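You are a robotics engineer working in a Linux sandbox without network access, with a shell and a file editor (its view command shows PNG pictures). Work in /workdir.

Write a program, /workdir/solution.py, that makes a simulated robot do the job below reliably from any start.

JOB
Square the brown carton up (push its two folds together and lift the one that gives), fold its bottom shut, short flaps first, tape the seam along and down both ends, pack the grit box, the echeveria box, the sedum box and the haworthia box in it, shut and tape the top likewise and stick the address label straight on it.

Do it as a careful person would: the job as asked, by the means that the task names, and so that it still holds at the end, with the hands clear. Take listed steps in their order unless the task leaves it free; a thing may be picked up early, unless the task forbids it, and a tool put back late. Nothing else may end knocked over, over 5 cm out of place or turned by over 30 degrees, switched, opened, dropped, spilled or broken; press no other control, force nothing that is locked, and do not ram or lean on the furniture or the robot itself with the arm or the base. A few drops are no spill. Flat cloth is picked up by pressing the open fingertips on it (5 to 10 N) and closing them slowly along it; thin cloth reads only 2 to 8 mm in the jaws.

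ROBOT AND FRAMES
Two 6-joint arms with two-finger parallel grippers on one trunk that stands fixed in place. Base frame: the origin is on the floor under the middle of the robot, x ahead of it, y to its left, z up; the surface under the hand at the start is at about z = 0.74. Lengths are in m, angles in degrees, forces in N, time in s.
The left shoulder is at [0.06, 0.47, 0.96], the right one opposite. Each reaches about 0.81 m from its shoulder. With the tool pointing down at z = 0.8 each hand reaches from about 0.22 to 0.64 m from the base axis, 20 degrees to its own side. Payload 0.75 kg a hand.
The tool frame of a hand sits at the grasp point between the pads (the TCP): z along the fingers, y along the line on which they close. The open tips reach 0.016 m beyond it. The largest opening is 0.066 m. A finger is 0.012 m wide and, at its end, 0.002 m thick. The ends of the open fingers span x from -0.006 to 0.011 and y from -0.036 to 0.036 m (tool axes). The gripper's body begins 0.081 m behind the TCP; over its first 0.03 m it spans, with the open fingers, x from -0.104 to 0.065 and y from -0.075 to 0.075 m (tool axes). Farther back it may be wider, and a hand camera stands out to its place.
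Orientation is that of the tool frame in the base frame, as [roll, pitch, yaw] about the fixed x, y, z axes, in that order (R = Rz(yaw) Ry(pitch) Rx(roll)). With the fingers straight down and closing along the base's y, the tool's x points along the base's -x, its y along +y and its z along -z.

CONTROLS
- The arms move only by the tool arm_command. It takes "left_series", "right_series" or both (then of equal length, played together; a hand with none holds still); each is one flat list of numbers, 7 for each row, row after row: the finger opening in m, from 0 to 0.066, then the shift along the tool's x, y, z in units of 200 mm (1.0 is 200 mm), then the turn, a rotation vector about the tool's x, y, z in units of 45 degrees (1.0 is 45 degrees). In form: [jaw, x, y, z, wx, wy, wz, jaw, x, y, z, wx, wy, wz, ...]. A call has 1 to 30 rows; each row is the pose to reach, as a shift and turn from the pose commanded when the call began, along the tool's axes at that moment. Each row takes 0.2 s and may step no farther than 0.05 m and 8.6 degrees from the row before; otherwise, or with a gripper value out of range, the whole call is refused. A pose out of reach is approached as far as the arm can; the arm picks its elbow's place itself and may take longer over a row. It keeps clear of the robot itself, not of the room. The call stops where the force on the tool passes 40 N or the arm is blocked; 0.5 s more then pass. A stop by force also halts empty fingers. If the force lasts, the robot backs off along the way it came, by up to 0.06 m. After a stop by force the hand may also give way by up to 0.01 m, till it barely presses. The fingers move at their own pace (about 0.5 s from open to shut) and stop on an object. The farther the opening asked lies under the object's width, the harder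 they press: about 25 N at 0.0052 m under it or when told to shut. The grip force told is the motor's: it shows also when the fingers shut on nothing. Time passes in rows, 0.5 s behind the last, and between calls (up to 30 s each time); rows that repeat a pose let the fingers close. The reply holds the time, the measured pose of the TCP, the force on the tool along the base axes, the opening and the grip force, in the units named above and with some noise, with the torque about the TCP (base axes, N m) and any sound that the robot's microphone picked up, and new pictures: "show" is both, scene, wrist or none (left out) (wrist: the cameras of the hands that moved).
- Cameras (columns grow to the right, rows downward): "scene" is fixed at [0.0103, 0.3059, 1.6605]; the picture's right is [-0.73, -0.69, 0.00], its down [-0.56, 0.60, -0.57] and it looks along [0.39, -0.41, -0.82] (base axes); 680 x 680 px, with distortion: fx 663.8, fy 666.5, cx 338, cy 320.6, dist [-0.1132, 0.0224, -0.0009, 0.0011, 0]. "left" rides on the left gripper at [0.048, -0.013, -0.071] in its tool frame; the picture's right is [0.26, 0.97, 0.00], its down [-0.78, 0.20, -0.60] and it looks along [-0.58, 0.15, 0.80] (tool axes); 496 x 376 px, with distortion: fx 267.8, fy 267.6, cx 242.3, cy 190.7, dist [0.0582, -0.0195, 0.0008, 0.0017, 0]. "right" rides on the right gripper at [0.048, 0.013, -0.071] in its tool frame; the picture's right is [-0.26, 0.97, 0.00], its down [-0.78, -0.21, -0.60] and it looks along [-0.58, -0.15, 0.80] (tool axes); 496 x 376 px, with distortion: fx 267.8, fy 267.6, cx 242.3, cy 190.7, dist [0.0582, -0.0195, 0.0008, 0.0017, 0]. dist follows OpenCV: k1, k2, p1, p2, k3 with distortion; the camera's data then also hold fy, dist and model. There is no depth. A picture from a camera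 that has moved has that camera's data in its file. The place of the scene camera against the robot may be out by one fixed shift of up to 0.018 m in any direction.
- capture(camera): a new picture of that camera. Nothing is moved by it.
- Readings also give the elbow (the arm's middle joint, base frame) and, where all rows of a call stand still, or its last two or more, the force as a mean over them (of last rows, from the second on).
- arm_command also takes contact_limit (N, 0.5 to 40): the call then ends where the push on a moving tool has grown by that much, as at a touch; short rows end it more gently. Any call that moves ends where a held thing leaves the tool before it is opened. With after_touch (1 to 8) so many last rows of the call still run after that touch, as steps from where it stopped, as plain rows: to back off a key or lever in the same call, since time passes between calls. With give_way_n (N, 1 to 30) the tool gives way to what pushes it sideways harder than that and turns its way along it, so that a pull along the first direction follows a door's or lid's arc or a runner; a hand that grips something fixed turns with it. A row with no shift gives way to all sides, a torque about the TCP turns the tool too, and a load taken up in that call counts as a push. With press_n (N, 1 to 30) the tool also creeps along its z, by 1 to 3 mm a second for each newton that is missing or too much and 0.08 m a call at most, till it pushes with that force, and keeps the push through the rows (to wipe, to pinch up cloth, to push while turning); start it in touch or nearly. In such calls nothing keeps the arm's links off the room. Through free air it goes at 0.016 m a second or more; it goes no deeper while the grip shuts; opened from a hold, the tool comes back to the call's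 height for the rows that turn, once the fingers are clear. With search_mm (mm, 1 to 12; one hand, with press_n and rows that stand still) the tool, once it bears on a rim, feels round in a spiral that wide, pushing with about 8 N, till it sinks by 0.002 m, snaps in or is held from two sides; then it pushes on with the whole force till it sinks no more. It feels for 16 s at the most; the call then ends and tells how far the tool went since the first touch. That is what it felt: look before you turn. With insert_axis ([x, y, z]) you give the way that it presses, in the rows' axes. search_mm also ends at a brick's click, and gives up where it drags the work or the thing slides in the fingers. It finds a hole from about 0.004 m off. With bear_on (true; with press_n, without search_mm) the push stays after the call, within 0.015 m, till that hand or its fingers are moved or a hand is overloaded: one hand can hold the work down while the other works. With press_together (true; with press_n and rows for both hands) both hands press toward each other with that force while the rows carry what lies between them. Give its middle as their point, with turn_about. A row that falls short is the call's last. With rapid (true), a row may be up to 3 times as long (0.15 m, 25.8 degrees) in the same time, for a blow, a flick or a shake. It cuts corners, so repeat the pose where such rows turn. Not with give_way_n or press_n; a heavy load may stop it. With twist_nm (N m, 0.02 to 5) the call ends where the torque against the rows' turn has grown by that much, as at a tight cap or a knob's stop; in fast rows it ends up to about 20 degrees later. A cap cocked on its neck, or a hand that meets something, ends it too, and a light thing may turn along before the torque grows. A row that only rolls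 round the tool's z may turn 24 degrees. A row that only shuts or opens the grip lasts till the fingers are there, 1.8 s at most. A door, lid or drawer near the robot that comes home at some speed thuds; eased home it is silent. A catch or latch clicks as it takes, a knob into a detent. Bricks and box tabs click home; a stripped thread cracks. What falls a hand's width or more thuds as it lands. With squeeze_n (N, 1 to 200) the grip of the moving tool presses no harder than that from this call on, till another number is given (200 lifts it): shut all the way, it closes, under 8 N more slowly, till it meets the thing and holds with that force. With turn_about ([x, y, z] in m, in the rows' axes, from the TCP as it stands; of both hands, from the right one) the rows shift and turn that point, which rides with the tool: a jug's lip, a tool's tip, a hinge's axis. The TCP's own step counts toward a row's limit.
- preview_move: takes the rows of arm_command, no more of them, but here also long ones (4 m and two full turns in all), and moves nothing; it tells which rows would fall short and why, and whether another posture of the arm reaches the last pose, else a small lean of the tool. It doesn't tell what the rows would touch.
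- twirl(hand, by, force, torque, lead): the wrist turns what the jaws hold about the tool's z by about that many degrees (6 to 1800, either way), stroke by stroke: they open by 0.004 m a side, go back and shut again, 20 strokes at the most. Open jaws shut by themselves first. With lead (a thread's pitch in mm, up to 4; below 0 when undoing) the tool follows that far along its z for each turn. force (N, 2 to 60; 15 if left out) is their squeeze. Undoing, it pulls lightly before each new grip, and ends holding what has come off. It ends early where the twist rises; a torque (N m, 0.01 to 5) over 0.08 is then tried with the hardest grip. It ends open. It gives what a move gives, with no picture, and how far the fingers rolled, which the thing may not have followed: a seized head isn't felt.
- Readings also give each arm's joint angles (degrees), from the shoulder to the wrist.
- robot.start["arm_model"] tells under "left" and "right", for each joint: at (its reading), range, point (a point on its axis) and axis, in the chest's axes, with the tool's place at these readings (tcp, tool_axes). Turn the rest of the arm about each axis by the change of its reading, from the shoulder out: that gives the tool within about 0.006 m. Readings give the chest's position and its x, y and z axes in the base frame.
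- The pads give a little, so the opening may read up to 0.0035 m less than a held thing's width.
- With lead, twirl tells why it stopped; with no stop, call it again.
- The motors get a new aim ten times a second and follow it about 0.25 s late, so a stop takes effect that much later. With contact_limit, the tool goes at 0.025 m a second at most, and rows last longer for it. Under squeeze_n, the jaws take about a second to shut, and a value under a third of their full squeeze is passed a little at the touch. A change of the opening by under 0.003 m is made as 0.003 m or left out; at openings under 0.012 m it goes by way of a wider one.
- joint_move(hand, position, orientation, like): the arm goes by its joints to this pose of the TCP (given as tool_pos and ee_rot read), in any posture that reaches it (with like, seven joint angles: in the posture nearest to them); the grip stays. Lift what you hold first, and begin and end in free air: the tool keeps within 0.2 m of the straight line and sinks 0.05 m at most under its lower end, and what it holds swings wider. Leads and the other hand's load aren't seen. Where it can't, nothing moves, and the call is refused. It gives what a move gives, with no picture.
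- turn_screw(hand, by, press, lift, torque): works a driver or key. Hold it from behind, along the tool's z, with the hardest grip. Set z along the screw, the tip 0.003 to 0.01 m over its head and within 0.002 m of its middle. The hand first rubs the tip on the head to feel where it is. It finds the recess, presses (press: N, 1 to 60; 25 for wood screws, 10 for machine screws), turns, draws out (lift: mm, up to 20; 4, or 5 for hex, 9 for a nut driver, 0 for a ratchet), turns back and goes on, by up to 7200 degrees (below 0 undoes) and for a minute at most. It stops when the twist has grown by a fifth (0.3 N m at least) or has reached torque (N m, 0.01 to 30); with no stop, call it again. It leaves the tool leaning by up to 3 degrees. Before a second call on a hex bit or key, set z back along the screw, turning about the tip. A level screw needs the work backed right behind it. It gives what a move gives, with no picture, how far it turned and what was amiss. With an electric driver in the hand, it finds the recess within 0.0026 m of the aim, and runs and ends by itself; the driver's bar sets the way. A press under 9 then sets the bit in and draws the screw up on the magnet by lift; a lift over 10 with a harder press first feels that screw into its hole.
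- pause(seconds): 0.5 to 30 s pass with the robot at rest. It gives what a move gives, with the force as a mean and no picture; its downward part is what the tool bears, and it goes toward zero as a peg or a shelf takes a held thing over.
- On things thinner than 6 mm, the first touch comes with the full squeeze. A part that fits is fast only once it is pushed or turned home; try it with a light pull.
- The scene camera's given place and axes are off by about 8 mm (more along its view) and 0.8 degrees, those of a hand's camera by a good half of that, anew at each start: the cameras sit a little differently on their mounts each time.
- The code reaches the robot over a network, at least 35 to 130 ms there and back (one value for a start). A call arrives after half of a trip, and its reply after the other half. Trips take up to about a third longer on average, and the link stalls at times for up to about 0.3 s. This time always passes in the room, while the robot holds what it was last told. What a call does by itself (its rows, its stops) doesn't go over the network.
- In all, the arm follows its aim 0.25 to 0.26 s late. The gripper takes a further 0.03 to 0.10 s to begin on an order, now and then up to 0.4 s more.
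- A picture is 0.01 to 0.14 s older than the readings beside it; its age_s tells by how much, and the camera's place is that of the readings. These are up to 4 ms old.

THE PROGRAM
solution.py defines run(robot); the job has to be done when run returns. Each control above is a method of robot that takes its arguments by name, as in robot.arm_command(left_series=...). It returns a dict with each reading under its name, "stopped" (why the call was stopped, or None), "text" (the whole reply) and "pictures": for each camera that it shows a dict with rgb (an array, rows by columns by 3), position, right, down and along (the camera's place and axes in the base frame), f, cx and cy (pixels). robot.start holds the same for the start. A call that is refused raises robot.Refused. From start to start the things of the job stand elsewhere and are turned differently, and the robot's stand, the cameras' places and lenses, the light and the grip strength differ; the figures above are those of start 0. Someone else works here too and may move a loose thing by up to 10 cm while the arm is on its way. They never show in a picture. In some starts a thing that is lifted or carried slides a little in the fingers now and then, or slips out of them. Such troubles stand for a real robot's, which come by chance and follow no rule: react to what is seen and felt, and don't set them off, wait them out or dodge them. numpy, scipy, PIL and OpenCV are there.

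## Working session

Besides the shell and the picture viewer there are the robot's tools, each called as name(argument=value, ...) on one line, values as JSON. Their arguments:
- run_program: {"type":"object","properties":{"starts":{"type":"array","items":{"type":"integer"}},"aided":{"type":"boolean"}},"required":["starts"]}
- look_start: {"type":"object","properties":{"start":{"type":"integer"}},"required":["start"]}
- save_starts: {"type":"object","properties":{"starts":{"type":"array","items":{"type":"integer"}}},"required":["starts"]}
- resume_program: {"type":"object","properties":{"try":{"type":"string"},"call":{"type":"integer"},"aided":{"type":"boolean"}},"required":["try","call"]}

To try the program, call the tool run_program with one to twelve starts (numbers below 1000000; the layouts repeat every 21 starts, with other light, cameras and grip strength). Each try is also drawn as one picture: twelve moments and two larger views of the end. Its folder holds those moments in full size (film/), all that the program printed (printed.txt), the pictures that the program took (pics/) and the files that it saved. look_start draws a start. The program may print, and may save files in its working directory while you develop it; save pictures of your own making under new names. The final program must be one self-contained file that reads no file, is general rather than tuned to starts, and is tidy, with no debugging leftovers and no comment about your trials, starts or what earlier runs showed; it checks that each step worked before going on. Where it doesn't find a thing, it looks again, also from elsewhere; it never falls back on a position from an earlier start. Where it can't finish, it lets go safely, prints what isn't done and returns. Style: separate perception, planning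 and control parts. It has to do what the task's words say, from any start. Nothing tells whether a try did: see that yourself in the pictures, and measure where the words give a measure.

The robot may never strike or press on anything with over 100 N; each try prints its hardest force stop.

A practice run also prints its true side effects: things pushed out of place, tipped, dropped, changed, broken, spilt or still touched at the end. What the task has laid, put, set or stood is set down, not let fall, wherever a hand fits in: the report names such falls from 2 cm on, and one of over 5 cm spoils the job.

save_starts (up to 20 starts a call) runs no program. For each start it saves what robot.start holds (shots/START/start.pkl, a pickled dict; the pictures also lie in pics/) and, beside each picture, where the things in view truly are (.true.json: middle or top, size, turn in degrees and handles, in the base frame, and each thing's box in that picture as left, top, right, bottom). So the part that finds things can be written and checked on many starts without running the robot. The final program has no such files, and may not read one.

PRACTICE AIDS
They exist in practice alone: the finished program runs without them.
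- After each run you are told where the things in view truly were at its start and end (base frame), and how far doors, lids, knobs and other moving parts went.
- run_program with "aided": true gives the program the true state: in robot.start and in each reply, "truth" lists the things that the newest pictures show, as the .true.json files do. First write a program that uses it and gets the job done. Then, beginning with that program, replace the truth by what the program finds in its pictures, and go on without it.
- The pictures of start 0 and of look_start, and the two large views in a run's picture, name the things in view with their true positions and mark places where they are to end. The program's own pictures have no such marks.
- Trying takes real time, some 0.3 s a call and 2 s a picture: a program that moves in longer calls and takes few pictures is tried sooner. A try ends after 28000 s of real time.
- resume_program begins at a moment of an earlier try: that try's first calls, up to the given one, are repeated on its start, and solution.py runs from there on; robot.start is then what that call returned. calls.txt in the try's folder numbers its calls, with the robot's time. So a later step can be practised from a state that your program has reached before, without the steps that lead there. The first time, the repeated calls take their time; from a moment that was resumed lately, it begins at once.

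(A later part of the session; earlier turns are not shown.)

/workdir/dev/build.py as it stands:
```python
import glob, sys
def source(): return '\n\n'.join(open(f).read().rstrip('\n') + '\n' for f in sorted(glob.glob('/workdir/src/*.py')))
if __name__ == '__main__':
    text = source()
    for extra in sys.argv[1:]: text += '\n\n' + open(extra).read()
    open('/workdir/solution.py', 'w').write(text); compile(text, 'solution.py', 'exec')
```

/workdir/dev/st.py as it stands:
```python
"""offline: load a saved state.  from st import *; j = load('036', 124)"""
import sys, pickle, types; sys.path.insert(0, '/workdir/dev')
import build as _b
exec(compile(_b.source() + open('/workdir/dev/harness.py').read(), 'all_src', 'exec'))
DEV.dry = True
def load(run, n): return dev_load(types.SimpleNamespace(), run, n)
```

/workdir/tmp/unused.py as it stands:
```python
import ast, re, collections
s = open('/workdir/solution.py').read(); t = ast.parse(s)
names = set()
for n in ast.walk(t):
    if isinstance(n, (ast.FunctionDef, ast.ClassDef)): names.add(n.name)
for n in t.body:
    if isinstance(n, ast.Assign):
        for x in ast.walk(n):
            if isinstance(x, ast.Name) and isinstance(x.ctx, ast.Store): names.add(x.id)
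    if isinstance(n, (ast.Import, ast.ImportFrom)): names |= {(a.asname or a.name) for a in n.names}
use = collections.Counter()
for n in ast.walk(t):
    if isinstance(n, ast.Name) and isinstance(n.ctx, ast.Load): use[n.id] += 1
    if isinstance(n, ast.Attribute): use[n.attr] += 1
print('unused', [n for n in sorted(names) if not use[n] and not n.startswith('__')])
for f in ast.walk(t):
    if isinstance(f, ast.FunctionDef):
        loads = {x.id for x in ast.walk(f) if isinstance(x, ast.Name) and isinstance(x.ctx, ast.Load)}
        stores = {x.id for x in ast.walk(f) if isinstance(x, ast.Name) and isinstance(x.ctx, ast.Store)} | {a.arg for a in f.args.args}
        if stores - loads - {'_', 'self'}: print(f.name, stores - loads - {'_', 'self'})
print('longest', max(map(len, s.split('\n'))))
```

```bash
cd /workdir; cat dev/harness.py; cat tmp/e.py; echo ----; cat tmp/e_flow.py; echo ---; cat dev/vw.py; cat go; ls runs | tail -30
```

```text
import pickle as _pk, types as _ty, time as _time, sys as _sys, traceback as _tb
np.set_printoptions(precision=4, suppress=True, linewidth=170)
_G = globals()
class _P(_pk.Pickler):
    def persistent_id(s, o):
        if o is DEV.robot: return 'robot'
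        if isinstance(o, type) and _G.get(o.__name__) is o and o.__module__ == Goal.__module__: return 'cls:' + o.__name__
class _U(_pk.Unpickler):
    def persistent_load(s, k): return DEV.robot if k == 'robot' else _G[k[4:]]
DEV = _ty.SimpleNamespace(robot=None, n=0, truth={}, root=None, mem={}, views=[], stage='', dry=False, watch=True, depth=0, file=None)
def log(*a):
    if DEV.dry: return
    if DEV.file is None: DEV.file = open('log.txt', 'w', buffering=1)
    DEV.file.write(' '.join(map(str, (DEV.n,) + a)) + '\n')
def dev_save():
    if DEV.dry: return
    with open('st.pkl', 'ab') as f:
        import io; b = io.BytesIO(); _P(b).dump((DEV.root, DEV.truth, DEV.mem)); _pk.dump((DEV.n, b.getvalue()), f)
def dev_load(robot, run, n):
    import glob, io
    DEV.robot = robot; DEV.n = n
    with open('/workdir/runs/%sst.pkl' % run if run.endswith('/') else glob.glob('/workdir/runs/%s*/st.pkl' % run)[0], 'rb') as f:
        while True:
            k, b = _pk.load(f)
            if k == n: break
    DEV.root, DEV.truth, DEV.mem = _U(io.BytesIO(b)).load()
    c = DEV.root.arms.calibration
    if not hasattr(c, 'casts'): c.casts = dict(left=vec(-0.1, 0.12), right=vec(0, 0.05), scene=vec(-0.02, 0.08))
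    a = DEV.root.arms
    if not hasattr(a, 'trail'): a.trail, a.heard = [], ''; DEV.root.__class__ = Job
    return DEV.root
def dev_new(robot):
    DEV.robot = robot; dev_note(robot.start); j = DEV.root = JOB(robot)
    for k in ('pictures', 'truth'): j.arms.reading.pop(k, None)
    return j
def dev_note(r):
    for t in r.get('truth') or []:
        k = t['name'].replace('brown carton ', ''); old = DEV.truth.get(k)
        if old and 'centre' in t and 'now' not in t and 'centre' in old and norm(vec(*t['centre']) - old['centre']) > 0.012 and DEV.root is not None:
            d = min(norm(DEV.root.arms.pose(h).p - old['centre']) for h in HANDS)
            if k != 'red tape gun' or 'gun' in DEV.root.things: log('   MOVED', k, old['centre'], old.get('yaw'), '->', t['centre'], t.get('yaw'), 'tilt', t.get('tilt'), 'since', old['n'], 'hand %.2f' % d)
        DEV.truth[k] = dict(t, n=DEV.n)
_call, _view, _move, _lead = Arms.call, Arms.view, Arms.move, Arms.lead
def _dev_call(self, name, **kw):
    if DEV.root is not None: dev_save()
    try: r = _call(self, name, **kw)
    except Exception as e: log('   REFUSED', name, str(e)[:200]); raise
    DEV.n += 1; dev_note(r); self.reading.pop('pictures', None); self.reading.pop('truth', None); DEV.last = r
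    odd = {k: x for k, x in r.items() if k not in ('text', 'truth', 'pictures', 'time', 'taken') and x is not None and not k.startswith(('left_', 'right_', 'chest', 'left joints', 'right joints', 'stops so', 'stopped in'))}
    if odd: log('   ODD', name, str(odd)[:200])
    return r
def _dev_view(self, name, tag='', quick=False):
    settled = self.settled
    if quick: self.settled = True
    v = _view(self, name); picture = DEV.last['pictures'][name]
    if quick: self.settled = settled
    DEV.views.append(dict(n=DEV.n, stage=DEV.stage, tag=tag or _sys._getframe(1).f_code.co_name.replace('view_from', _sys._getframe(2).f_code.co_name), quick=quick, name=name, told=v.told, K=v.K, dist=picture['dist'], read={h: self.read_joints(h) for h in HANDS}, jaw={h: self.opening(h) for h in HANDS}, truth=dict(DEV.truth), sum=int(np.asarray(picture['rgb']).astype(np.int64).sum())))
    return v
def tube():
    t = DEV.truth; L, R_ = vec(*t['left wall']['centre']), vec(*t['right wall']['centre'])
    X = unit(R_ - L); Z = -vec(*t['left wall']['axis']); Z = unit(Z - X * (Z @ X))
    return (L + R_) / 2, np.column_stack([X, np.cross(Z, X), Z])
def flaps(which=''):
    return ' '.join('%s=%d%s' % (''.join(w[0] for w in k.split()), round(t['now']), '' if DEV.n - t.get('n', 0) < 4 else '?') for k, t in sorted(DEV.truth.items()) if 'now' in t and (which in k or k == 'left wall'))
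def mm(v): return '[%s]' % ' '.join('%d' % round(1000 * x) for x in v)
def true_text():
    try: c, K = tube()
    except KeyError: return ''
    j = DEV.root; top = j.carton is not None and j.carton.stance == 'upright'
    return '| %s %.0f Z%s %s' % (mm(c), heading(K[:, 0]), '[%.1f %.1f %.1f]' % tuple(K[:, 2]), flaps('top' if top else 'bottom'))
def true_gun(a):
    g = DEV.truth['red tape gun']; P = a.pose('right'); c, h = ((vec(*x) - P.p) @ P.R for x in (g['centre'], g['handles'][0]))
    u = unit(c - h); z = unit(np.cross(u, vec(0, -1, 0))); T = np.column_stack([u, np.cross(z, u), z]) @ rz(-10.3)
    return Block(c, T, GUN), DEV.n - g['n'] < 2
def tell(a, tag, hands):
    if DEV.dry: return
    if DEV.watch: a.view('scene', tag, True)
    log(tag, *['%s e%s F%s w%.0f' % (h[0].upper(), mm(a.pose(h).p - a.goal(h).p), mm(a.force(h) / 1000), 1000 * a.opening(h)) for h in hands], true_roller(a) if tag.startswith('roll') else true_text())
def _wrap(f):
    def g(self, *a, **k):
        fr = _sys._getframe(1); small = fr.f_code.co_name == 'grip' and fr.f_back.f_code.co_name == 'reach'
        while fr.f_code.co_name in ('grip', 'shift', 'perform'): fr = fr.f_back
        DEV.depth += 1
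        try: return f(self, *a, **k)
        finally:
            DEV.depth -= 1
            if not DEV.depth and not small: tell(self, fr.f_code.co_name, [h for h in HANDS if h in k])
    return g
Arms.call, Arms.view, Arms.move, Arms.lead = _dev_call, _dev_view, _wrap(_move), _wrap(_lead)
def _spy(name, text):
    f = _G[name]
    def g(*a, **k):
        t = _time.time(); r = f(*a, **k)
        if not DEV.dry: log('  ', name, text(r, *a), '%.1fs' % (_time.time() - t))
        return r
    _G[name] = g
def _pose(p): return '%s %.1f' % (mm(p[:2]), p[2])
_spy('find_carton', lambda r, *a: '%s skew %.0f flaps %s sure %.2f %s' % (_pose(r[0].pose), r[0].skew, np.round(r[0].flaps), r[1], true_text()))
def _gun_text(r, *a):
    s = 'roller %s was %s sure %.2f' % (mm(r[0].at(*ROLLER)), mm(a[2].at(*ROLLER)), r[1])
    if 'red tape gun' in DEV.truth: b, fresh = true_gun(DEV.root.arms); s += ' true %s %s' % (mm(b.at(*ROLLER)), fresh)
    return s
_spy('find_held_gun', _gun_text)
_spy('best_transfer', lambda r, *a: r and '%s %s to %s' % (r[0], r[1], _pose(pose_of(r[2]))))
_spy('best_drawing', lambda r, *a: r and '%s %s -> %s tool %s' % (r[0], _pose(pose_of(a[0])), _pose(pose_of(r[2])), np.round(r[1][0].R[:, 2], 2)))
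_spy('find_gun', lambda r, *a: '%s up %.2f %.2f sure %.2f true %s' % (_pose(pose_of(r[0])), r[0].R[2, 2], r[0].R[2, 1], r[1], [DEV.truth.get('red tape gun', {}).get(k) for k in ('centre', 'yaw', 'tilt')]))
_spy('squaring_place', lambda r, *a: r and '%s -> %s' % (_pose(pose_of(lower_wall(a[0]))), _pose(pose_of(lower_wall(r)))))
TRUE = dict({k: k + ' box' for k in BOX_SIZES}, gun='red tape gun', label='address label')
_search = Scene.search
def _dev_search(self, name, views, poses):
    b, s = _search(self, name, views, poses); t = DEV.truth.get(TRUE.get(name))
    e = 'err %s %.0f' % (mm(b.centre[:2] - t['centre'][:2]), wrap(b.yaw - t['yaw'], 180)) if t else ''
    log('   see', name, _sys._getframe(1).f_code.co_name, _sys._getframe(2).f_code.co_name, len(views), _pose(pose_of(b)), 'sure %.2f' % s, e)
    return b, s
Scene.search = _dev_search
def stage(j, name, *args):
    DEV.stage = name; log('==', name, 't=%.0f' % j.arms.reading['time']); return getattr(j, name)(*args)
def run(robot):
    t = _time.time()
    try: trial(robot)
    except Exception as e:
        if DEV.dry: raise
        log(_tb.format_exc()); print('FAILED in', DEV.stage, repr(e)[:150])
    finally:
        if DEV.root is not None:
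            dev_save(); print('end at call', DEV.n, 'real %.0f s' % (_time.time() - t))
            if not DEV.dry: _pk.dump((DEV.root.arms.calibration.x, DEV.views), open('views.pkl', 'wb'))
JOB = Job
_spy('tape_share', lambda r, *a: '%s end %s views %d' % (r, a[2:3], len(a[0])))
_spy('box_share', lambda r, *a: '%s %.2f' % (a[1], r))
_spy('find_label', lambda r, *a: '%s sure %.2f true %s' % (_pose(pose_of(r[0])), r[1], [DEV.truth.get('address label', {}).get(k) for k in ('centre', 'yaw')]))
def print(*a):
    import builtins
    if _sys.exc_info()[0] not in (None, Failure):
        if DEV.dry: raise
        log(_tb.format_exc())
    log('!!', *a); builtins.print(DEV.n, *a)
def flow(j, first=0, last=99):
    for k, (what, step) in list(enumerate(j.steps()))[first:last]:
        DEV.stage = what; DEV.mem['step'] = k; log('==', k, what, 't=%.0f' % j.arms.reading['time'])
        if not j.attempt(what, step, getattr(DEV, 'tries', 4)): print('GAVE UP at step', k); return
    print('ALL DONE')
def dev_resume(robot, *runs):
    """find the saved state that matches robot.start among these runs (prefixes)"""
    import glob, io
    DEV.robot = robot
    if DEV.dry: return dev_load(robot, *DRY)
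    best = None
    for f in [f for r in runs for f in glob.glob('/workdir/runs/%s*/calls.txt' % r)]:
        for line in open(f):
            w = line.split()
            if len(w) > 2 and w[0].isdigit() and abs(float(w[1]) - robot.start['time']) < 2.5:
                try: j = dev_load(robot, f.split('/')[-2] + '/', int(w[0]))
                except (EOFError, IndexError): continue
                d = sum(np.abs(np.array(j.arms.reading[h + '_joint angles']) - robot.start[h + '_joint angles']).max() for h in HANDS) + abs(j.arms.reading['time'] - robot.start['time'])
                if best is None or d <= best[0]: best = d, f.split('/')[-2] + '/', int(w[0])
    j = dev_load(robot, *best[1:]); log('resumed', best); return j
def true_roller(a):
    b, fresh = true_gun(a); P = a.pose('right'); c, K = tube(); rim = DEV.root.rim
    X = K[:, 0] * np.sign(K[:, 0] @ rim.R[:, 0]); R = rz(heading(X)); top = vec(c[0], c[1], rim.centre[2])
    return 'roller true %s%s est %s tool %s' % (mm((P.p + P.R @ b.at(*ROLLER) - top) @ R), '' if fresh else '?', mm((P.p + P.R @ DEV.root.held_gun.at(*ROLLER) - rim.centre) @ rim.R), mm(b.at(*ROLLER)))
def trial(robot):
    DEV.tries = 4
    flow(dev_new(robot))
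----
def trial(robot):
    DEV.tries = 4
    flow(dev_new(robot))
---
"""load the views of a run: V = views('042') -> list of View with .meta, calibrated"""
from st import *
import glob, pickle, os
def views(run, cal=None, only=None):
    d = '/workdir/runs/' + run if os.path.isdir('/workdir/runs/' + run) else glob.glob('/workdir/runs/%s*' % run)[0]; x, M = pickle.load(open(d + '/views.pkl', 'rb'))
    F = sorted(glob.glob(d + '/pics/*.png'), key=lambda f: int(f.split('/')[-1].split('_')[0])); ims = {}
    for f in F:
        im = cv2.imread(f)[..., ::-1].copy(); ims.setdefault(int(im.astype(np.int64).sum()), (im, f))
    C = Calibration(); C.x = x if cal is None else cal; out = []
    for m in M:
        if m['sum'] not in ims or only and not only(m): continue
        K = m['K']; pic = dict(rgb=ims[m['sum']][0], position=m['told'][0], right=m['told'][1][0], down=m['told'][1][1], along=m['told'][1][2], f=K[0, 0], fy=K[1, 1], cx=K[0, 2], cy=K[1, 2], dist=m['dist'])
        v = View(m['name'], pic, None if m['name'] == 'scene' else m['read'][m['name']]); C.place(v)
        v.meta = m; v.file = ims[m['sum']][1]; v.q = {h: m['read'][h] + C.offsets(h) for h in HANDS}; hide_robot(v, v.q, m['jaw']); out.append(v)
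    if len({v.name for v in out}) == 3: C.balance([v for c in C.casts for v in [v for v in out if v.name == c][:12]]); [C.place(v) for v in out]
    global CAL; CAL = C
    return out
def sheet(ims, cols, name='/workdir/tmp/m.png'):
    H = max(i.shape[0] for i in ims); W = max(i.shape[1] for i in ims); M = np.zeros(((len(ims) + cols - 1) // cols * H, cols * W, 3), np.uint8)
    for k, im in enumerate(ims): M[k // cols * H:k // cols * H + im.shape[0], k % cols * W:k % cols * W + im.shape[1]] = im
    cv2.imwrite(name, M[..., ::-1])
def canvas(v, s=1.0, box=None):
    x0, y0, x1, y1 = box or (0, 0, v.rgb.shape[1], v.rgb.shape[0])
    im = cv2.resize(v.rgb[y0:y1, x0:x1], None, fx=s, fy=s, interpolation=cv2.INTER_CUBIC if s >= 1 else cv2.INTER_AREA)
    return im, lambda P: ((v.project(P) - (x0, y0) + 0.5) * s - 0.5)
def dots(im, px, col, r=1):
    for p in np.reshape(px, (-1, 2)):
        if np.abs(p).max() < 5000: cv2.circle(im, (int(p[0] * 8), int(p[1] * 8)), int(r * 8), col, -1, cv2.LINE_AA, 3)
#!/bin/sh
cd /workdir && python3 dev/build.py dev/harness.py tmp/e.py && python3 dev/dry.py $1 2>&1 | tail -${2:-8}
083_start57
083_start58
083_start60
083_start61
083_start62
083_start65
083_start69
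083_start80
084_start63
084_start64
084_start66
084_start68
084_start70
084_start71
084_start72
084_start86
085_start107
085_start68
085_start73
085_start74
085_start76
085_start77
085_start88
085_start96
086_start96
087_start96
088_start96
089_start12
089_start19
089_start5
```

```bash
cd /workdir; python3 dev/build.py; python3 tmp/unused.py; wc solution.py; cp solution.py old/solution_090.py; rm -rf old/src_090; cp -r src old/src_090; cat src/3c_boxes.py
```

```text
unused ['run']
longest 113
  2979  16193 138407 solution.py
# ----------------------------------------------------------------------------
# Planning: where and how the boxes are taken and put
# ----------------------------------------------------------------------------

@dataclass(frozen=True)
class Grasp:
    """The fingers across a box's width: how they are turned against its length, leaned along
    it and tilted across it, and how far they are from its middle."""
    turn: float
    lean: float
    tilt: float = 0.0
    offset: float = 0.0

    def way(self, box):
        axes = box.R @ rz(self.turn)
        R = axes @ rx(self.tilt) @ aim(0, self.lean)
        down = tip_goal(box.centre + axes @ vec(self.offset, 0, 0.015 * sin(abs(self.tilt)) - 0.001),
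                        R, OPEN)
        return [down.shifted(0.025 * UP - 0.05 * R[:, 2]), down]

    def lift(self, box):
        """Nearly straight up, so that a box that slips falls back on its place."""
        down = self.way(box)[-1]
        return down.shifted(0.06 * UP - 0.015 * down.R[:, 2], jaw=0.0)

    def span(self, size):
        """The opening that the box needs."""
        askew = abs(wrap(self.turn, 180))
        return (size[1] + 0.02 * sin(askew)) / cos(askew) + size[2] / 2 * sin(abs(self.tilt))

    def settled(self):
        """The grasp once the fingers have drawn the box partly square."""
        return replace(self, tilt=self.tilt / 2, turn=self.turn - wrap(self.turn, 180) / 2)

    def held(self, size):
        """The box in the tool's axes."""
        down = self.settled().way(Block(np.zeros(3), np.eye(3), size))[-1]
        return Block(-down.p @ down.R, down.R.T, size)


BOX_SQUEEZE, PACKING_LEAN, HANDOVER_PLACE = 10, -6, (0.37, 0.08, 0)
MOVING_GRASPS = {Grasp(flip + askew, lean, tilt, -shift * np.sign(lean)):
                 abs(lean) / 150 + abs(tilt) / 30 + abs(askew) / 35 + 12 * shift
                 for flip in (0, 180) for askew in (0, 12, -12) for tilt in (0, 12, -12)
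                 for lean in (0, 10, 20, 30, 40, 50, 58, -10, -20, -30) for shift in (0.018, 0)}
PLAIN_GRASPS = {grasp: cost for grasp, cost in MOVING_GRASPS.items()
                if grasp.turn % 180 == grasp.tilt == 0}
PACKING_GRASPS = {Grasp(flip, PACKING_LEAN + more, 0, 0.011): abs(more) / 30
                  for flip in (0, 180) for more in (0, -7, 7, -14, 14)}


def rated_grasps(hand, box, grasps, room):
    """The grasps that the hand can take, each with its merit less its cost, best first."""
    merits = {grasp: merit(hand, grasp.way(box) + [grasp.lift(box)], room, True) for grasp in grasps
              if grasp.span(box.size) < OPEN - 0.004}
    return sorted(((value - grasps[grasp], grasp) for grasp, value in merits.items() if value > 0),
                  key=lambda pair: -pair[0])


def handiness(box, room, grasps=MOVING_GRASPS):
    """The rating of the best grasp of either hand; over 0.3 where the box is easy to take."""
    return max((value for hand in HANDS for value, _ in rated_grasps(hand, box, grasps, room)), default=-9)


def drawing_way(box, place, offset, R):
    """The fingertips pressing on a box's top, so far from its middle, and drawing it to a place."""
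    def on(block, force, rise=0.0, back=0.0):
        point = block.at(offset, 0, box.size[2] / 2 + rise) - back * R[:, 2]
        return touch_goal(point, UP, R, force, 0.018)

    return [on(box, 0, 0.025, 0.05), on(box, 0, 0.01), on(box, 0), on(box, 6),
            on(place, 6), on(place, 0), on(place, 0, 0.025, 0.05)]


def best_drawing(box, table, room):
    """The hand, way and place to draw a box out of a nook, to where it is easier to take; or None."""
    def gap(block):
        return room.gap(block.lattice(0.015), 0, table=False)

    def is_free(place):
        track = (replace(box, centre=centre) for centre in np.linspace(box.centre, place.centre, 6))
        return (table.distance(place.centre - box.size[2] * UP) < -0.015
                and min(map(gap, track)) > min(gap(box), 0.008) - 0.002)

    def worth(place):
        return (max(handiness(place, room, PLAIN_GRASPS), -0.5) + 10 * min(gap(place), 0.04)
                - 3 * norm(place.centre - box.centre) - 2 * place.centre[0])

    places = (replace(box, centre=box.centre + length * rz(toward)[:, 0])
              for length in (0.035, 0.06, 0.09) for toward in range(0, 360, 20))
    places = sorted([box, *filter(is_free, places)], key=worth, reverse=True)
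    for place in itertools.islice(itertools.takewhile(lambda place: place is not box, places), 5):
        for offset, lean, hand, turn, roll in itertools.product(
                (0, 0.027, -0.027), (15, 30, 45, 60), HANDS, (0, -25, 25, -50, 50), (0, 180)):
            way = drawing_way(box, place, offset, aim(heading(box.centre - SHOULDER[hand]) + turn, lean, roll))
            if merit(hand, way[::2], room, True) > 0.2:
                return hand, way, place
    return None


def free_spots(size, table, room, xs, ys, margin):
    """Places where a box stands clear of the room, each with a cost for lying near the table's edge."""
    spots = []
    for x, y, yaw in grid_points(xs, ys, range(0, 180, 15)):
        spot, inland = standing_at((x, y, yaw), size), -table.distance(vec(x, y, table.centre[2]))
        if inland > 0.028 and room.gap(spot.lattice(), 0, table=False) > margin:
            spots.append((20 * max(0, 0.075 - inland), spot))
    return spots


def handover_spots(size, table, room):
    """Places from which the right hand can pack a box, each with its merit."""
    rated = ((rated_grasps("right", spot, PACKING_GRASPS, room), cost, spot) for cost, spot
             in free_spots(size, table, room, np.arange(0.3, 0.42, 0.01), np.arange(0.02, 0.13, 0.02), 0.02))
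    return [(grasps[0][0] - cost, spot) for grasps, cost, spot in rated if grasps]


def spare_spots(box, table, room):
    """Places to keep a box, rated by how near they are to it and to the left hand."""
    spots = free_spots(box.size, table, room, np.arange(0.29, 0.6, 0.03),
                       np.arange(0.02, 0.45, 0.03), 0.03)
    return [(-norm(spot.centre - box.centre) - 2 * max(0.5, norm(spot.centre - SHOULDER["left"])) - cost,
             spot) for cost, spot in spots]


def best_transfer(box, spots, room):
    """The hand, grasp and place that best take a box to one of the rated spots; or None."""
    best, best_value = None, -math.inf
    spots = sorted(spots, key=lambda pair: -pair[0])
    for hand in HANDS:
        for value, grasp in rated_grasps(hand, box, MOVING_GRASPS, room)[:10]:
            for worth, spot in spots:
                if value + worth < best_value + 0.02:
                    break
                for place in (spot, replace(spot, R=spot.R @ rz(180))):
                    landing = merit(hand, grasp.settled().way(place), room, True)
                    total = value + worth + landing - 1 - abs(wrap(place.yaw - box.yaw)) / 900
                    if landing > 0 and total > best_value:
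                        best, best_value = (hand, grasp, place), total
    return best


def packing_way(rim, slot, held):
    """From over the carton down to one of its four places. The fingers widen toward the hand,
    so it tilts to the middle, with its camera's housing that way too."""
    end = (1, -1)[slot % 2]
    tilt, ys = (16, (0.012, 0.026, 0.036, 0.037)) if slot < 2 else (-4, (-0.02, -0.03, -0.03, -0.022))
    R = rim.R @ rx(tilt) @ aim(90 + 90 * end, PACKING_LEAN)
    floor = TABLE + CARD - (held.corners() @ R[2]).min() + R[2, 2] * TIP - rim.centre[2]
    return [tip_goal(rim.at(x * end, y, floor + rise), R, 0.0)
            for x, y, rise in zip((0.024, 0.034, 0.039, 0.039), ys, (0.188, 0.1, 0.03, 0))]
```

run_program(starts=[97,98,89,79,78,95,117,84])

```text
start 97: the program ran to its end; ended at 2825 s after 2183 calls; force stops 0; side effects: none; picture: runs/090_start97/film.png
truly, at the start (base frame, m): brown carton middle [0.43, -0.155, 0.742], turned -90.0 degrees; grit box middle [0.615, -0.047, 0.756], turned 151.0 degrees; brown carton inside top [0.388, -0.155, 0.818], turned -90.0 degrees; echeveria box middle [0.28, 0.183, 0.76], turned 100.0 degrees; sedum box middle [0.469, 0.041, 0.76], turned 115.0 degrees; haworthia box middle [0.427, 0.211, 0.76], turned -160.0 degrees; address label middle [0.578, 0.07, 0.815], turned -90.0 degrees; brown carton front bottom flap middle [0.344, -0.155, 0.742], turned to 0.0 degrees (shut 90.0, open 0.0); brown carton back bottom flap middle [0.344, -0.305, 0.751], turned to 0.0 degrees (shut 90.0, open 0.0); brown carton left bottom flap middle [0.348, -0.12, 0.748], turned to 0.0 degrees (shut 90.0, open 0.0); brown carton back wall middle [0.43, -0.305, 0.751], turned to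 178.0 degrees (shut 90.0, open 0.0); brown carton left wall middle [0.43, -0.12, 0.748], turned to 2.0 degrees (shut 90.0, open 0.0); brown carton right bottom flap middle [0.347, -0.34, 0.744], turned to -0.0 degrees (shut 90.0, open 0.0); brown carton right wall middle [0.43, -0.34, 0.744], turned to 2.0 degrees (shut 90.0, open 0.0); brown carton front top flap middle [0.516, -0.155, 0.742], turned to 0.0 degrees (shut 90.0, open 0.0); brown carton back top flap middle [0.516, -0.305, 0.751], turned to 0.0 degrees (shut 90.0, open 0.0)
truly, at the end (base frame, m): brown carton middle [0.466, -0.095, 0.79], turned -44.0 degrees; grit box middle [0.617, -0.068, 0.756], turned 148.0 degrees; echeveria box middle [0.28, 0.183, 0.76], turned 100.0 degrees; sedum box middle [0.347, 0.294, 0.76], turned 105.0 degrees; haworthia box middle [0.438, 0.199, 0.76], turned 105.0 degrees; brown carton back top flap middle [0.336, -0.219, 0.866], turned to -42.6 degrees (shut 90.0, open 0.0); red tape gun middle [0.478, -0.557, 0.769], turned 12.0 degrees; brown carton right top flap middle [0.489, -0.225, 0.872], turned to 1.3 degrees (shut 90.0, open 0.0); brown carton back wall middle [0.354, -0.201, 0.79], turned to 87.6 degrees (shut 90.0, open 0.0); brown carton right wall middle [0.49, -0.226, 0.79], turned to 92.4 degrees (shut 90.0, open 0.0)
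truly, parts that move: brown carton front bottom flap turns from 90 (shut) to 0 (open) degrees: 0 at the start, -0.3 to 90.3 on the way, 90.2 at the end; brown carton back bottom flap turns from 90 (shut) to 0 (open) degrees: 0 at the start, -5.7 to 90.3 on the way, 90.2 at the end; brown carton left bottom flap turns from 90 (shut) to 0 (open) degrees: 0 at the start, 0 to 134 on the way, 89.9 at the end; brown carton back wall turns from 90 (shut) to 0 (open) degrees: 178 at the start, 45 to 178 on the way, 87.6 at the end; brown carton left wall turns from 90 (shut) to 0 (open) degrees: 2 at the start, 2 to 135 on the way, 92.4 at the end; brown carton right bottom flap turns from 90 (shut) to 0 (open) degrees: -0 at the start, -0 to 133 on the way, 89.9 at the end; brown carton right wall turns from 90 (shut) to 0 (open) degrees: 2 at the start, 2 to 135 on the way, 92.4 at the end; brown carton front top flap turns from 90 (shut) to 0 (open) degrees: 0 at the start, -44.4 to 2.9 on the way, -23.2 at the end
Could not pack the grit box: the grit box could not be packed.
Could not pack the grit box: a move was stopped: stopped in row 6 (left hand): the held thing left the tool; the commanded pose is now the measured one.
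Could not pack the grit box: the grit box could not be packed.
Could not pack the grit box: the grit box could not be packed.
Could not pack the grit box: the grit box could not be packed.
Could not pack the grit box: the grit box could not be packed.
Not done: pack the grit box; pack the echeveria box; pack the sedum box; pack the haworthia box; see where the carton stands; fold the short top flaps; shut and tape the top; stick the label on; see the tape gun home; take the hands away.

start 98: the program ran to its end; ended at 1478 s after 981 calls; force stops 0; side effects: none; picture: runs/090_start98/film.png
truly, at the start (base frame, m): brown carton middle [0.49, -0.086, 0.742], turned -94.0 degrees; grit box middle [0.445, 0.189, 0.756], turned 165.0 degrees; brown carton inside top [0.448, -0.083, 0.818], turned -94.0 degrees; echeveria box middle [0.421, 0.079, 0.76], turned 0.0 degrees; sedum box middle [0.336, 0.214, 0.76], turned 69.0 degrees; haworthia box middle [0.547, 0.096, 0.76], turned -31.0 degrees; address label middle [0.669, 0.128, 0.815], turned -74.0 degrees; brown carton left bottom flap middle [0.41, -0.045, 0.748], turned to 0.0 degrees (shut 90.0, open 0.0); brown carton front bottom flap middle [0.404, -0.079, 0.742], turned to 0.0 degrees (shut 90.0, open 0.0); brown carton back bottom flap middle [0.393, -0.229, 0.751], turned to 0.0 degrees (shut 90.0, open 0.0); brown carton left wall middle [0.492, -0.051, 0.748], turned to 2.0 degrees (shut 90.0, open 0.0); brown carton right bottom flap middle [0.394, -0.264, 0.744], turned to -0.0 degrees (shut 90.0, open 0.0); brown carton back wall middle [0.479, -0.235, 0.751], turned to 178.0 degrees (shut 90.0, open 0.0); brown carton right wall middle [0.477, -0.27, 0.744], turned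 to 2.0 degrees (shut 90.0, open 0.0); brown carton left top flap middle [0.575, -0.056, 0.748], turned to 0.0 degrees (shut 90.0, open 0.0); brown carton front top flap middle [0.576, -0.092, 0.742], turned to 0.0 degrees (shut 90.0, open 0.0)
truly, at the end (base frame, m): brown carton middle [0.469, -0.103, 0.79], turned -43.0 degrees; address label middle [0.437, -0.132, 0.84], turned -135.0 degrees; brown carton back top flap middle [0.386, -0.184, 0.838], turned to 90.2 degrees (shut 90.0, open 0.0); brown carton right top flap middle [0.47, -0.207, 0.834], turned to 89.9 degrees (shut 90.0, open 0.0); red tape gun middle [0.574, -0.526, 0.769], turned 19.0 degrees; brown carton back wall middle [0.36, -0.211, 0.79], turned to 87.7 degrees (shut 90.0, open 0.0); brown carton right wall middle [0.496, -0.234, 0.79], turned to 92.3 degrees (shut 90.0, open 0.0); brown carton front top flap middle [0.443, -0.131, 0.838], turned to 90.2 degrees (shut 90.0, open 0.0)
truly, parts that move: brown carton left bottom flap turns from 90 (shut) to 0 (open) degrees: 0 at the start, 0 to 133.5 on the way, 89.7 at the end; brown carton front bottom flap turns from 90 (shut) to 0 (open) degrees: 0 at the start, -2 to 90.3 on the way, 90 at the end; brown carton back bottom flap turns from 90 (shut) to 0 (open) degrees: 0 at the start, -5 to 90.3 on the way, 90 at the end; brown carton left wall turns from 90 (shut) to 0 (open) degrees: 2 at the start, 2 to 135 on the way, 92.3 at the end; brown carton right bottom flap turns from 90 (shut) to 0 (open) degrees: -0 at the start, -0.1 to 132.5 on the way, 89.7 at the end; brown carton back wall turns from 90 (shut) to 0 (open) degrees: 178 at the start, 45 to 178 on the way, 87.7 at the end; brown carton right wall turns from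 90 (shut) to 0 (open) degrees: 2 at the start, 2 to 135 on the way, 92.3 at the end; brown carton left top flap turns from 90 (shut) to 0 (open) degrees: 0 at the start, 0 to 127 on the way, 89.9 at the end
The job is done.

start 89: the program ran to its end; ended at 1516 s after 958 calls; force stops 0; side effects: none; picture: runs/090_start89/film.png
truly, at the start (base frame, m): brown carton middle [0.48, -0.105, 0.742], turned -90.0 degrees; grit box middle [0.529, 0.253, 0.756], turned 47.0 degrees; brown carton inside top [0.438, -0.105, 0.818], turned -90.0 degrees; echeveria box middle [0.355, 0.061, 0.76], turned -24.0 degrees; sedum box middle [0.396, 0.205, 0.76], turned 85.0 degrees; haworthia box middle [0.532, 0.089, 0.76], turned 101.0 degrees; address label middle [0.628, 0.12, 0.815], turned -90.0 degrees; brown carton left bottom flap middle [0.398, -0.07, 0.748], turned to 0.0 degrees (shut 90.0, open 0.0); brown carton front bottom flap middle [0.394, -0.105, 0.742], turned to 0.0 degrees (shut 90.0, open 0.0); brown carton back bottom flap middle [0.394, -0.255, 0.751], turned to 0.0 degrees (shut 90.0, open 0.0); brown carton left wall middle [0.48, -0.07, 0.748], turned to 2.0 degrees (shut 90.0, open 0.0); brown carton right bottom flap middle [0.398, -0.29, 0.744], turned to -0.0 degrees (shut 90.0, open 0.0); brown carton back wall middle [0.48, -0.255, 0.751], turned to 178.0 degrees (shut 90.0, open 0.0); label feeder middle [0.661, 0.12, 0.777], turned -90.0 degrees; brown carton left top flap middle [0.562, -0.07, 0.748], turned to 0.0 degrees (shut 90.0, open 0.0); brown carton right wall middle [0.48, -0.29, 0.744], turned to 2.0 degrees (shut 90.0, open 0.0)
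truly, at the end (base frame, m): brown carton middle [0.476, -0.101, 0.79], turned -45.0 degrees; address label middle [0.44, -0.128, 0.84], turned -137.0 degrees; red tape gun middle [0.545, -0.507, 0.769], turned 12.0 degrees; brown carton right top flap middle [0.472, -0.204, 0.834], turned to 89.9 degrees (shut 90.0, open 0.0); brown carton back top flap middle [0.39, -0.178, 0.838], turned to 90.2 degrees (shut 90.0, open 0.0); brown carton back wall middle [0.363, -0.205, 0.79], turned to 88.0 degrees (shut 90.0, open 0.0); brown carton right wall middle [0.498, -0.232, 0.79], turned to 92.0 degrees (shut 90.0, open 0.0)
truly, parts that move: brown carton left bottom flap turns from 90 (shut) to 0 (open) degrees: 0 at the start, 0 to 133.8 on the way, 89.7 at the end; brown carton front bottom flap turns from 90 (shut) to 0 (open) degrees: 0 at the start, -1.2 to 90.3 on the way, 90 at the end; brown carton back bottom flap turns from 90 (shut) to 0 (open) degrees: 0 at the start, -1.8 to 90.3 on the way, 90 at the end; brown carton left wall turns from 90 (shut) to 0 (open) degrees: 2 at the start, 2 to 135 on the way, 92 at the end; brown carton right bottom flap turns from 90 (shut) to 0 (open) degrees: -0 at the start, -0.1 to 129.5 on the way, 89.7 at the end; brown carton back wall turns from 90 (shut) to 0 (open) degrees: 178 at the start, 45 to 178 on the way, 88 at the end; brown carton left top flap turns from 90 (shut) to 0 (open) degrees: 0 at the start, 0 to 126.9 on the way, 89.9 at the end; brown carton right wall turns from 90 (shut) to 0 (open) degrees: 2 at the start, 2 to 135 on the way, 92 at the end
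Could not shut and tape the bottom: the gun's roller has left its way.
The job is done.

start 79: the program ran to its end; ended at 1396 s after 902 calls; force stops 0; side effects: none; picture: runs/090_start79/film.png
truly, at the start (base frame, m): brown carton middle [0.421, -0.11, 0.742], turned -94.0 degrees; grit box middle [0.462, 0.215, 0.756], turned 92.0 degrees; brown carton inside top [0.379, -0.107, 0.818], turned -94.0 degrees; echeveria box middle [0.399, 0.086, 0.76], turned -21.0 degrees; sedum box middle [0.579, 0.234, 0.76], turned 44.0 degrees; haworthia box middle [0.542, 0.077, 0.76], turned 66.0 degrees; address label middle [0.646, 0.071, 0.815], turned -68.0 degrees; brown carton left bottom flap middle [0.341, -0.069, 0.748], turned to 0.0 degrees (shut 90.0, open 0.0); brown carton front bottom flap middle [0.335, -0.104, 0.742], turned to 0.0 degrees (shut 90.0, open 0.0); brown carton left wall middle [0.423, -0.075, 0.748], turned to 2.0 degrees (shut 90.0, open 0.0); brown carton back bottom flap middle [0.325, -0.254, 0.751], turned to 0.0 degrees (shut 90.0, open 0.0); brown carton right bottom flap middle [0.326, -0.289, 0.744], turned to -0.0 degrees (shut 90.0, open 0.0); brown carton back wall middle [0.411, -0.259, 0.751], turned to 178.0 degrees (shut 90.0, open 0.0); brown carton left top flap middle [0.505, -0.08, 0.748], turned to 0.0 degrees (shut 90.0, open 0.0); brown carton front top flap middle [0.507, -0.115, 0.742], turned to 0.0 degrees (shut 90.0, open 0.0); brown carton right wall middle [0.409, -0.295, 0.744], turned to 2.0 degrees (shut 90.0, open 0.0)
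truly, at the end (base frame, m): brown carton middle [0.468, -0.108, 0.79], turned -45.0 degrees; address label middle [0.437, -0.132, 0.84], turned -136.0 degrees; red tape gun middle [0.547, -0.532, 0.769], turned 5.0 degrees; brown carton back top flap middle [0.383, -0.187, 0.838], turned to 90.2 degrees (shut 90.0, open 0.0); brown carton right top flap middle [0.466, -0.212, 0.834], turned to 90.0 degrees (shut 90.0, open 0.0); brown carton back wall middle [0.357, -0.214, 0.79], turned to 88.0 degrees (shut 90.0, open 0.0); brown carton right wall middle [0.492, -0.24, 0.79], turned to 92.0 degrees (shut 90.0, open 0.0); brown carton front top flap middle [0.441, -0.136, 0.838], turned to 90.3 degrees (shut 90.0, open 0.0)
truly, parts that move: brown carton left bottom flap turns from 90 (shut) to 0 (open) degrees: 0 at the start, 0 to 130.5 on the way, 89.7 at the end; brown carton front bottom flap turns from 90 (shut) to 0 (open) degrees: 0 at the start, -0.2 to 90.3 on the way, 90 at the end; brown carton left wall turns from 90 (shut) to 0 (open) degrees: 2 at the start, 2 to 135 on the way, 92 at the end; brown carton back bottom flap turns from 90 (shut) to 0 (open) degrees: 0 at the start, -3.1 to 90.3 on the way, 90 at the end; brown carton right bottom flap turns from 90 (shut) to 0 (open) degrees: -0 at the start, -0.1 to 134 on the way, 89.7 at the end; brown carton back wall turns from 90 (shut) to 0 (open) degrees: 178 at the start, 45 to 178 on the way, 88 at the end; brown carton left top flap turns from 90 (shut) to 0 (open) degrees: 0 at the start, 0 to 126.9 on the way, 90 at the end; brown carton front top flap turns from 90 (shut) to 0 (open) degrees: 0 at the start, -44.6 to 90.3 on the way, 90.3 at the end
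The job is done.

start 78: the program ran to its end; ended at 1332 s after 832 calls; force stops 0; side effects: none; picture: runs/090_start78/film.png
truly, at the start (base frame, m): brown carton middle [0.48, -0.155, 0.742], turned -90.0 degrees; grit box middle [0.39, 0.123, 0.756], turned 133.0 degrees; brown carton inside top [0.438, -0.155, 0.818], turned -90.0 degrees; echeveria box middle [0.631, 0.172, 0.76], turned -7.0 degrees; sedum box middle [0.515, 0.208, 0.76], turned 31.0 degrees; haworthia box middle [0.513, 0.071, 0.76], turned 163.0 degrees; address label middle [0.628, 0.07, 0.815], turned -90.0 degrees; brown carton left bottom flap middle [0.398, -0.12, 0.748], turned to 0.0 degrees (shut 90.0, open 0.0); brown carton front bottom flap middle [0.394, -0.155, 0.742], turned to 0.0 degrees (shut 90.0, open 0.0); brown carton left wall middle [0.48, -0.12, 0.748], turned to 2.0 degrees (shut 90.0, open 0.0); brown carton back bottom flap middle [0.394, -0.305, 0.751], turned to 0.0 degrees (shut 90.0, open 0.0); brown carton back wall middle [0.48, -0.305, 0.751], turned to 178.0 degrees (shut 90.0, open 0.0); brown carton left top flap middle [0.562, -0.12, 0.748], turned to 0.0 degrees (shut 90.0, open 0.0); brown carton front top flap middle [0.566, -0.155, 0.742], turned to 0.0 degrees (shut 90.0, open 0.0); brown carton back top flap middle [0.566, -0.305, 0.751], turned to 0.0 degrees (shut 90.0, open 0.0); label feeder middle [0.661, 0.07, 0.777], turned -90.0 degrees
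truly, at the end (base frame, m): brown carton middle [0.471, -0.111, 0.79], turned -44.0 degrees; address label middle [0.438, -0.138, 0.84], turned -134.0 degrees; red tape gun middle [0.531, -0.562, 0.769], turned 10.0 degrees; brown carton back top flap middle [0.386, -0.189, 0.838], turned to 90.2 degrees (shut 90.0, open 0.0); brown carton right top flap middle [0.469, -0.214, 0.834], turned to 90.0 degrees (shut 90.0, open 0.0); brown carton back wall middle [0.359, -0.216, 0.79], turned to 87.8 degrees (shut 90.0, open 0.0); brown carton right wall middle [0.495, -0.242, 0.79], turned to 92.2 degrees (shut 90.0, open 0.0)
truly, parts that move: brown carton left bottom flap turns from 90 (shut) to 0 (open) degrees: 0 at the start, 0 to 135.9 on the way, 89.7 at the end; brown carton front bottom flap turns from 90 (shut) to 0 (open) degrees: 0 at the start, -2.1 to 90.3 on the way, 90 at the end; brown carton left wall turns from 90 (shut) to 0 (open) degrees: 2 at the start, 2 to 135 on the way, 92.2 at the end; brown carton back bottom flap turns from 90 (shut) to 0 (open) degrees: 0 at the start, -1.4 to 90.3 on the way, 90 at the end; brown carton back wall turns from 90 (shut) to 0 (open) degrees: 178 at the start, 45 to 178 on the way, 87.8 at the end; brown carton left top flap turns from 90 (shut) to 0 (open) degrees: 0 at the start, 0 to 127 on the way, 90 at the end; brown carton front top flap turns from 90 (shut) to 0 (open) degrees: 0 at the start, -42.2 to 90.3 on the way, 90.3 at the end; brown carton back top flap turns from 90 (shut) to 0 (open) degrees: 0 at the start, -74.4 to 90.3 on the way, 90.2 at the end
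The job is done.

start 95: the program ran to its end; ended at 1344 s after 842 calls; force stops 0; side effects: none; picture: runs/090_start95/film.png
truly, at the start (base frame, m): brown carton middle [0.413, -0.126, 0.742], turned -96.0 degrees; grit box middle [0.463, 0.155, 0.756], turned 92.0 degrees; brown carton inside top [0.371, -0.122, 0.818], turned -96.0 degrees; echeveria box middle [0.351, 0.087, 0.76], turned -63.0 degrees; sedum box middle [0.385, 0.266, 0.76], turned -77.0 degrees; haworthia box middle [0.485, 0.033, 0.76], turned 178.0 degrees; address label middle [0.562, 0.193, 0.815], turned -103.0 degrees; brown carton left bottom flap middle [0.335, -0.083, 0.748], turned to 0.0 degrees (shut 90.0, open 0.0); brown carton front bottom flap middle [0.327, -0.118, 0.742], turned to 0.0 degrees (shut 90.0, open 0.0); brown carton left wall middle [0.417, -0.091, 0.748], turned to 2.0 degrees (shut 90.0, open 0.0); brown carton back bottom flap middle [0.313, -0.267, 0.751], turned to 0.0 degrees (shut 90.0, open 0.0); label feeder middle [0.594, 0.186, 0.777], turned -103.0 degrees; brown carton left top flap middle [0.499, -0.099, 0.748], turned to 0.0 degrees (shut 90.0, open 0.0); brown carton back wall middle [0.399, -0.275, 0.751], turned to 178.0 degrees (shut 90.0, open 0.0); brown carton right bottom flap middle [0.313, -0.302, 0.744], turned to -0.0 degrees (shut 90.0, open 0.0); brown carton front top flap middle [0.499, -0.135, 0.742], turned to 0.0 degrees (shut 90.0, open 0.0)
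truly, at the end (base frame, m): brown carton middle [0.454, -0.118, 0.79], turned -48.0 degrees; address label middle [0.416, -0.146, 0.84], turned -138.0 degrees; red tape gun middle [0.466, -0.557, 0.769], turned 35.0 degrees; brown carton right top flap middle [0.446, -0.221, 0.834], turned to 90.0 degrees (shut 90.0, open 0.0); brown carton back top flap middle [0.364, -0.191, 0.838], turned to 90.2 degrees (shut 90.0, open 0.0); brown carton back wall middle [0.336, -0.217, 0.79], turned to 87.9 degrees (shut 90.0, open 0.0); brown carton right wall middle [0.47, -0.25, 0.79], turned to 92.1 degrees (shut 90.0, open 0.0)
truly, parts that move: brown carton left bottom flap turns from 90 (shut) to 0 (open) degrees: 0 at the start, 0 to 134.3 on the way, 89.7 at the end; brown carton front bottom flap turns from 90 (shut) to 0 (open) degrees: 0 at the start, -1.4 to 90.3 on the way, 90 at the end; brown carton left wall turns from 90 (shut) to 0 (open) degrees: 2 at the start, 2 to 135 on the way, 92.1 at the end; brown carton back bottom flap turns from 90 (shut) to 0 (open) degrees: 0 at the start, -3.5 to 90.3 on the way, 90 at the end; brown carton left top flap turns from 90 (shut) to 0 (open) degrees: 0 at the start, 0 to 127 on the way, 90 at the end; brown carton back wall turns from 90 (shut) to 0 (open) degrees: 178 at the start, 45 to 178 on the way, 87.9 at the end; brown carton right bottom flap turns from 90 (shut) to 0 (open) degrees: -0 at the start, -0 to 131.7 on the way, 89.7 at the end; brown carton front top flap turns from 90 (shut) to 0 (open) degrees: 0 at the start, -36.5 to 90.3 on the way, 90.3 at the end
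The job is done.

start 117: the program ran to its end; ended at 1349 s after 851 calls; force stops 0; side effects: none; picture: runs/090_start117/film.png
truly, at the start (base frame, m): brown carton middle [0.49, -0.172, 0.742], turned -99.0 degrees; grit box middle [0.367, 0.151, 0.756], turned -27.0 degrees; brown carton inside top [0.449, -0.165, 0.818], turned -99.0 degrees; echeveria box middle [0.391, 0.046, 0.76], turned 121.0 degrees; sedum box middle [0.481, 0.239, 0.76], turned -19.0 degrees; haworthia box middle [0.533, 0.013, 0.76], turned 23.0 degrees; address label middle [0.629, 0.142, 0.815], turned -68.0 degrees; brown carton left bottom flap middle [0.415, -0.123, 0.748], turned to 0.0 degrees (shut 90.0, open 0.0); brown carton front bottom flap middle [0.405, -0.157, 0.742], turned to 0.0 degrees (shut 90.0, open 0.0); brown carton left wall middle [0.496, -0.137, 0.748], turned to 2.0 degrees (shut 90.0, open 0.0); brown carton back bottom flap middle [0.381, -0.305, 0.751], turned to 0.0 degrees (shut 90.0, open 0.0); brown carton right bottom flap middle [0.379, -0.341, 0.744], turned to -0.0 degrees (shut 90.0, open 0.0); brown carton back wall middle [0.466, -0.319, 0.751], turned to 178.0 degrees (shut 90.0, open 0.0); brown carton left top flap middle [0.578, -0.15, 0.748], turned to 0.0 degrees (shut 90.0, open 0.0); brown carton front top flap middle [0.576, -0.186, 0.742], turned to 0.0 degrees (shut 90.0, open 0.0); brown carton right wall middle [0.46, -0.354, 0.744], turned to 2.0 degrees (shut 90.0, open 0.0)
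truly, at the end (base frame, m): brown carton middle [0.473, -0.098, 0.79], turned -43.0 degrees; address label middle [0.442, -0.124, 0.84], turned -136.0 degrees; brown carton back top flap middle [0.39, -0.178, 0.838], turned to 90.2 degrees (shut 90.0, open 0.0); brown carton right top flap middle [0.473, -0.201, 0.834], turned to 90.0 degrees (shut 90.0, open 0.0); brown carton back wall middle [0.363, -0.206, 0.79], turned to 87.8 degrees (shut 90.0, open 0.0); brown carton right wall middle [0.499, -0.229, 0.79], turned to 92.2 degrees (shut 90.0, open 0.0); red tape gun middle [0.602, -0.59, 0.769], turned 17.0 degrees
truly, parts that move: brown carton left bottom flap turns from 90 (shut) to 0 (open) degrees: 0 at the start, 0 to 136.9 on the way, 89.7 at the end; brown carton front bottom flap turns from 90 (shut) to 0 (open) degrees: 0 at the start, -0.9 to 90.3 on the way, 90 at the end; brown carton left wall turns from 90 (shut) to 0 (open) degrees: 2 at the start, 2 to 135 on the way, 92.2 at the end; brown carton back bottom flap turns from 90 (shut) to 0 (open) degrees: 0 at the start, -3.5 to 90.3 on the way, 90 at the end; brown carton right bottom flap turns from 90 (shut) to 0 (open) degrees: -0 at the start, -0.1 to 132.8 on the way, 89.7 at the end; brown carton back wall turns from 90 (shut) to 0 (open) degrees: 178 at the start, 45 to 178 on the way, 87.8 at the end; brown carton left top flap turns from 90 (shut) to 0 (open) degrees: 0 at the start, 0 to 127 on the way, 90 at the end; brown carton front top flap turns from 90 (shut) to 0 (open) degrees: 0 at the start, -47.3 to 90.3 on the way, 90.3 at the end
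The job is done.

start 84: the program ran to its end; ended at 1308 s after 829 calls; force stops 0; side effects: none; picture: runs/090_start84/film.png
truly, at the start (base frame, m): brown carton middle [0.417, -0.145, 0.742], turned -58.0 degrees; grit box middle [0.447, 0.252, 0.756], turned 59.0 degrees; brown carton inside top [0.381, -0.167, 0.818], turned -58.0 degrees; echeveria box middle [0.401, 0.087, 0.76], turned -27.0 degrees; sedum box middle [0.332, 0.283, 0.76], turned 104.0 degrees; haworthia box middle [0.531, 0.116, 0.76], turned -84.0 degrees; address label middle [0.637, 0.081, 0.815], turned -108.0 degrees; brown carton left bottom flap middle [0.328, -0.159, 0.748], turned to 0.0 degrees (shut 90.0, open 0.0); brown carton left wall middle [0.399, -0.116, 0.748], turned to 2.0 degrees (shut 90.0, open 0.0); brown carton front bottom flap middle [0.344, -0.191, 0.742], turned to 0.0 degrees (shut 90.0, open 0.0); brown carton left top flap middle [0.469, -0.072, 0.748], turned to 0.0 degrees (shut 90.0, open 0.0); brown carton front top flap middle [0.491, -0.1, 0.742], turned to 0.0 degrees (shut 90.0, open 0.0); brown carton back bottom flap middle [0.422, -0.318, 0.751], turned to 0.0 degrees (shut 90.0, open 0.0); brown carton back wall middle [0.496, -0.273, 0.751], turned to 178.0 degrees (shut 90.0, open 0.0); brown carton right bottom flap middle [0.444, -0.346, 0.744], turned to -0.0 degrees (shut 90.0, open 0.0); brown carton back top flap middle [0.569, -0.228, 0.751], turned to 0.0 degrees (shut 90.0, open 0.0)
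truly, at the end (base frame, m): brown carton middle [0.472, -0.11, 0.79], turned -45.0 degrees; address label middle [0.44, -0.138, 0.84], turned -137.0 degrees; red tape gun middle [0.535, -0.52, 0.769], turned 24.0 degrees; brown carton right top flap middle [0.469, -0.213, 0.834], turned to 89.9 degrees (shut 90.0, open 0.0); brown carton back top flap middle [0.386, -0.187, 0.838], turned to 90.2 degrees (shut 90.0, open 0.0); brown carton back wall middle [0.359, -0.214, 0.79], turned to 87.9 degrees (shut 90.0, open 0.0); brown carton right wall middle [0.494, -0.241, 0.79], turned to 92.1 degrees (shut 90.0, open 0.0)
truly, parts that move: brown carton left bottom flap turns from 90 (shut) to 0 (open) degrees: 0 at the start, 0 to 131.7 on the way, 89.7 at the end; brown carton left wall turns from 90 (shut) to 0 (open) degrees: 2 at the start, 2 to 135 on the way, 92.1 at the end; brown carton front bottom flap turns from 90 (shut) to 0 (open) degrees: 0 at the start, -3.8 to 90.3 on the way, 90 at the end; brown carton left top flap turns from 90 (shut) to 0 (open) degrees: 0 at the start, 0 to 126.9 on the way, 89.9 at the end; brown carton front top flap turns from 90 (shut) to 0 (open) degrees: 0 at the start, -42.2 to 90.3 on the way, 90.2 at the end; brown carton back bottom flap turns from 90 (shut) to 0 (open) degrees: 0 at the start, -2.4 to 90.3 on the way, 90 at the end; brown carton back wall turns from 90 (shut) to 0 (open) degrees: 178 at the start, 45 to 178 on the way, 87.9 at the end; brown carton right bottom flap turns from 90 (shut) to 0 (open) degrees: -0 at the start, -0 to 129.9 on the way, 89.7 at the end
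The job is done.
```

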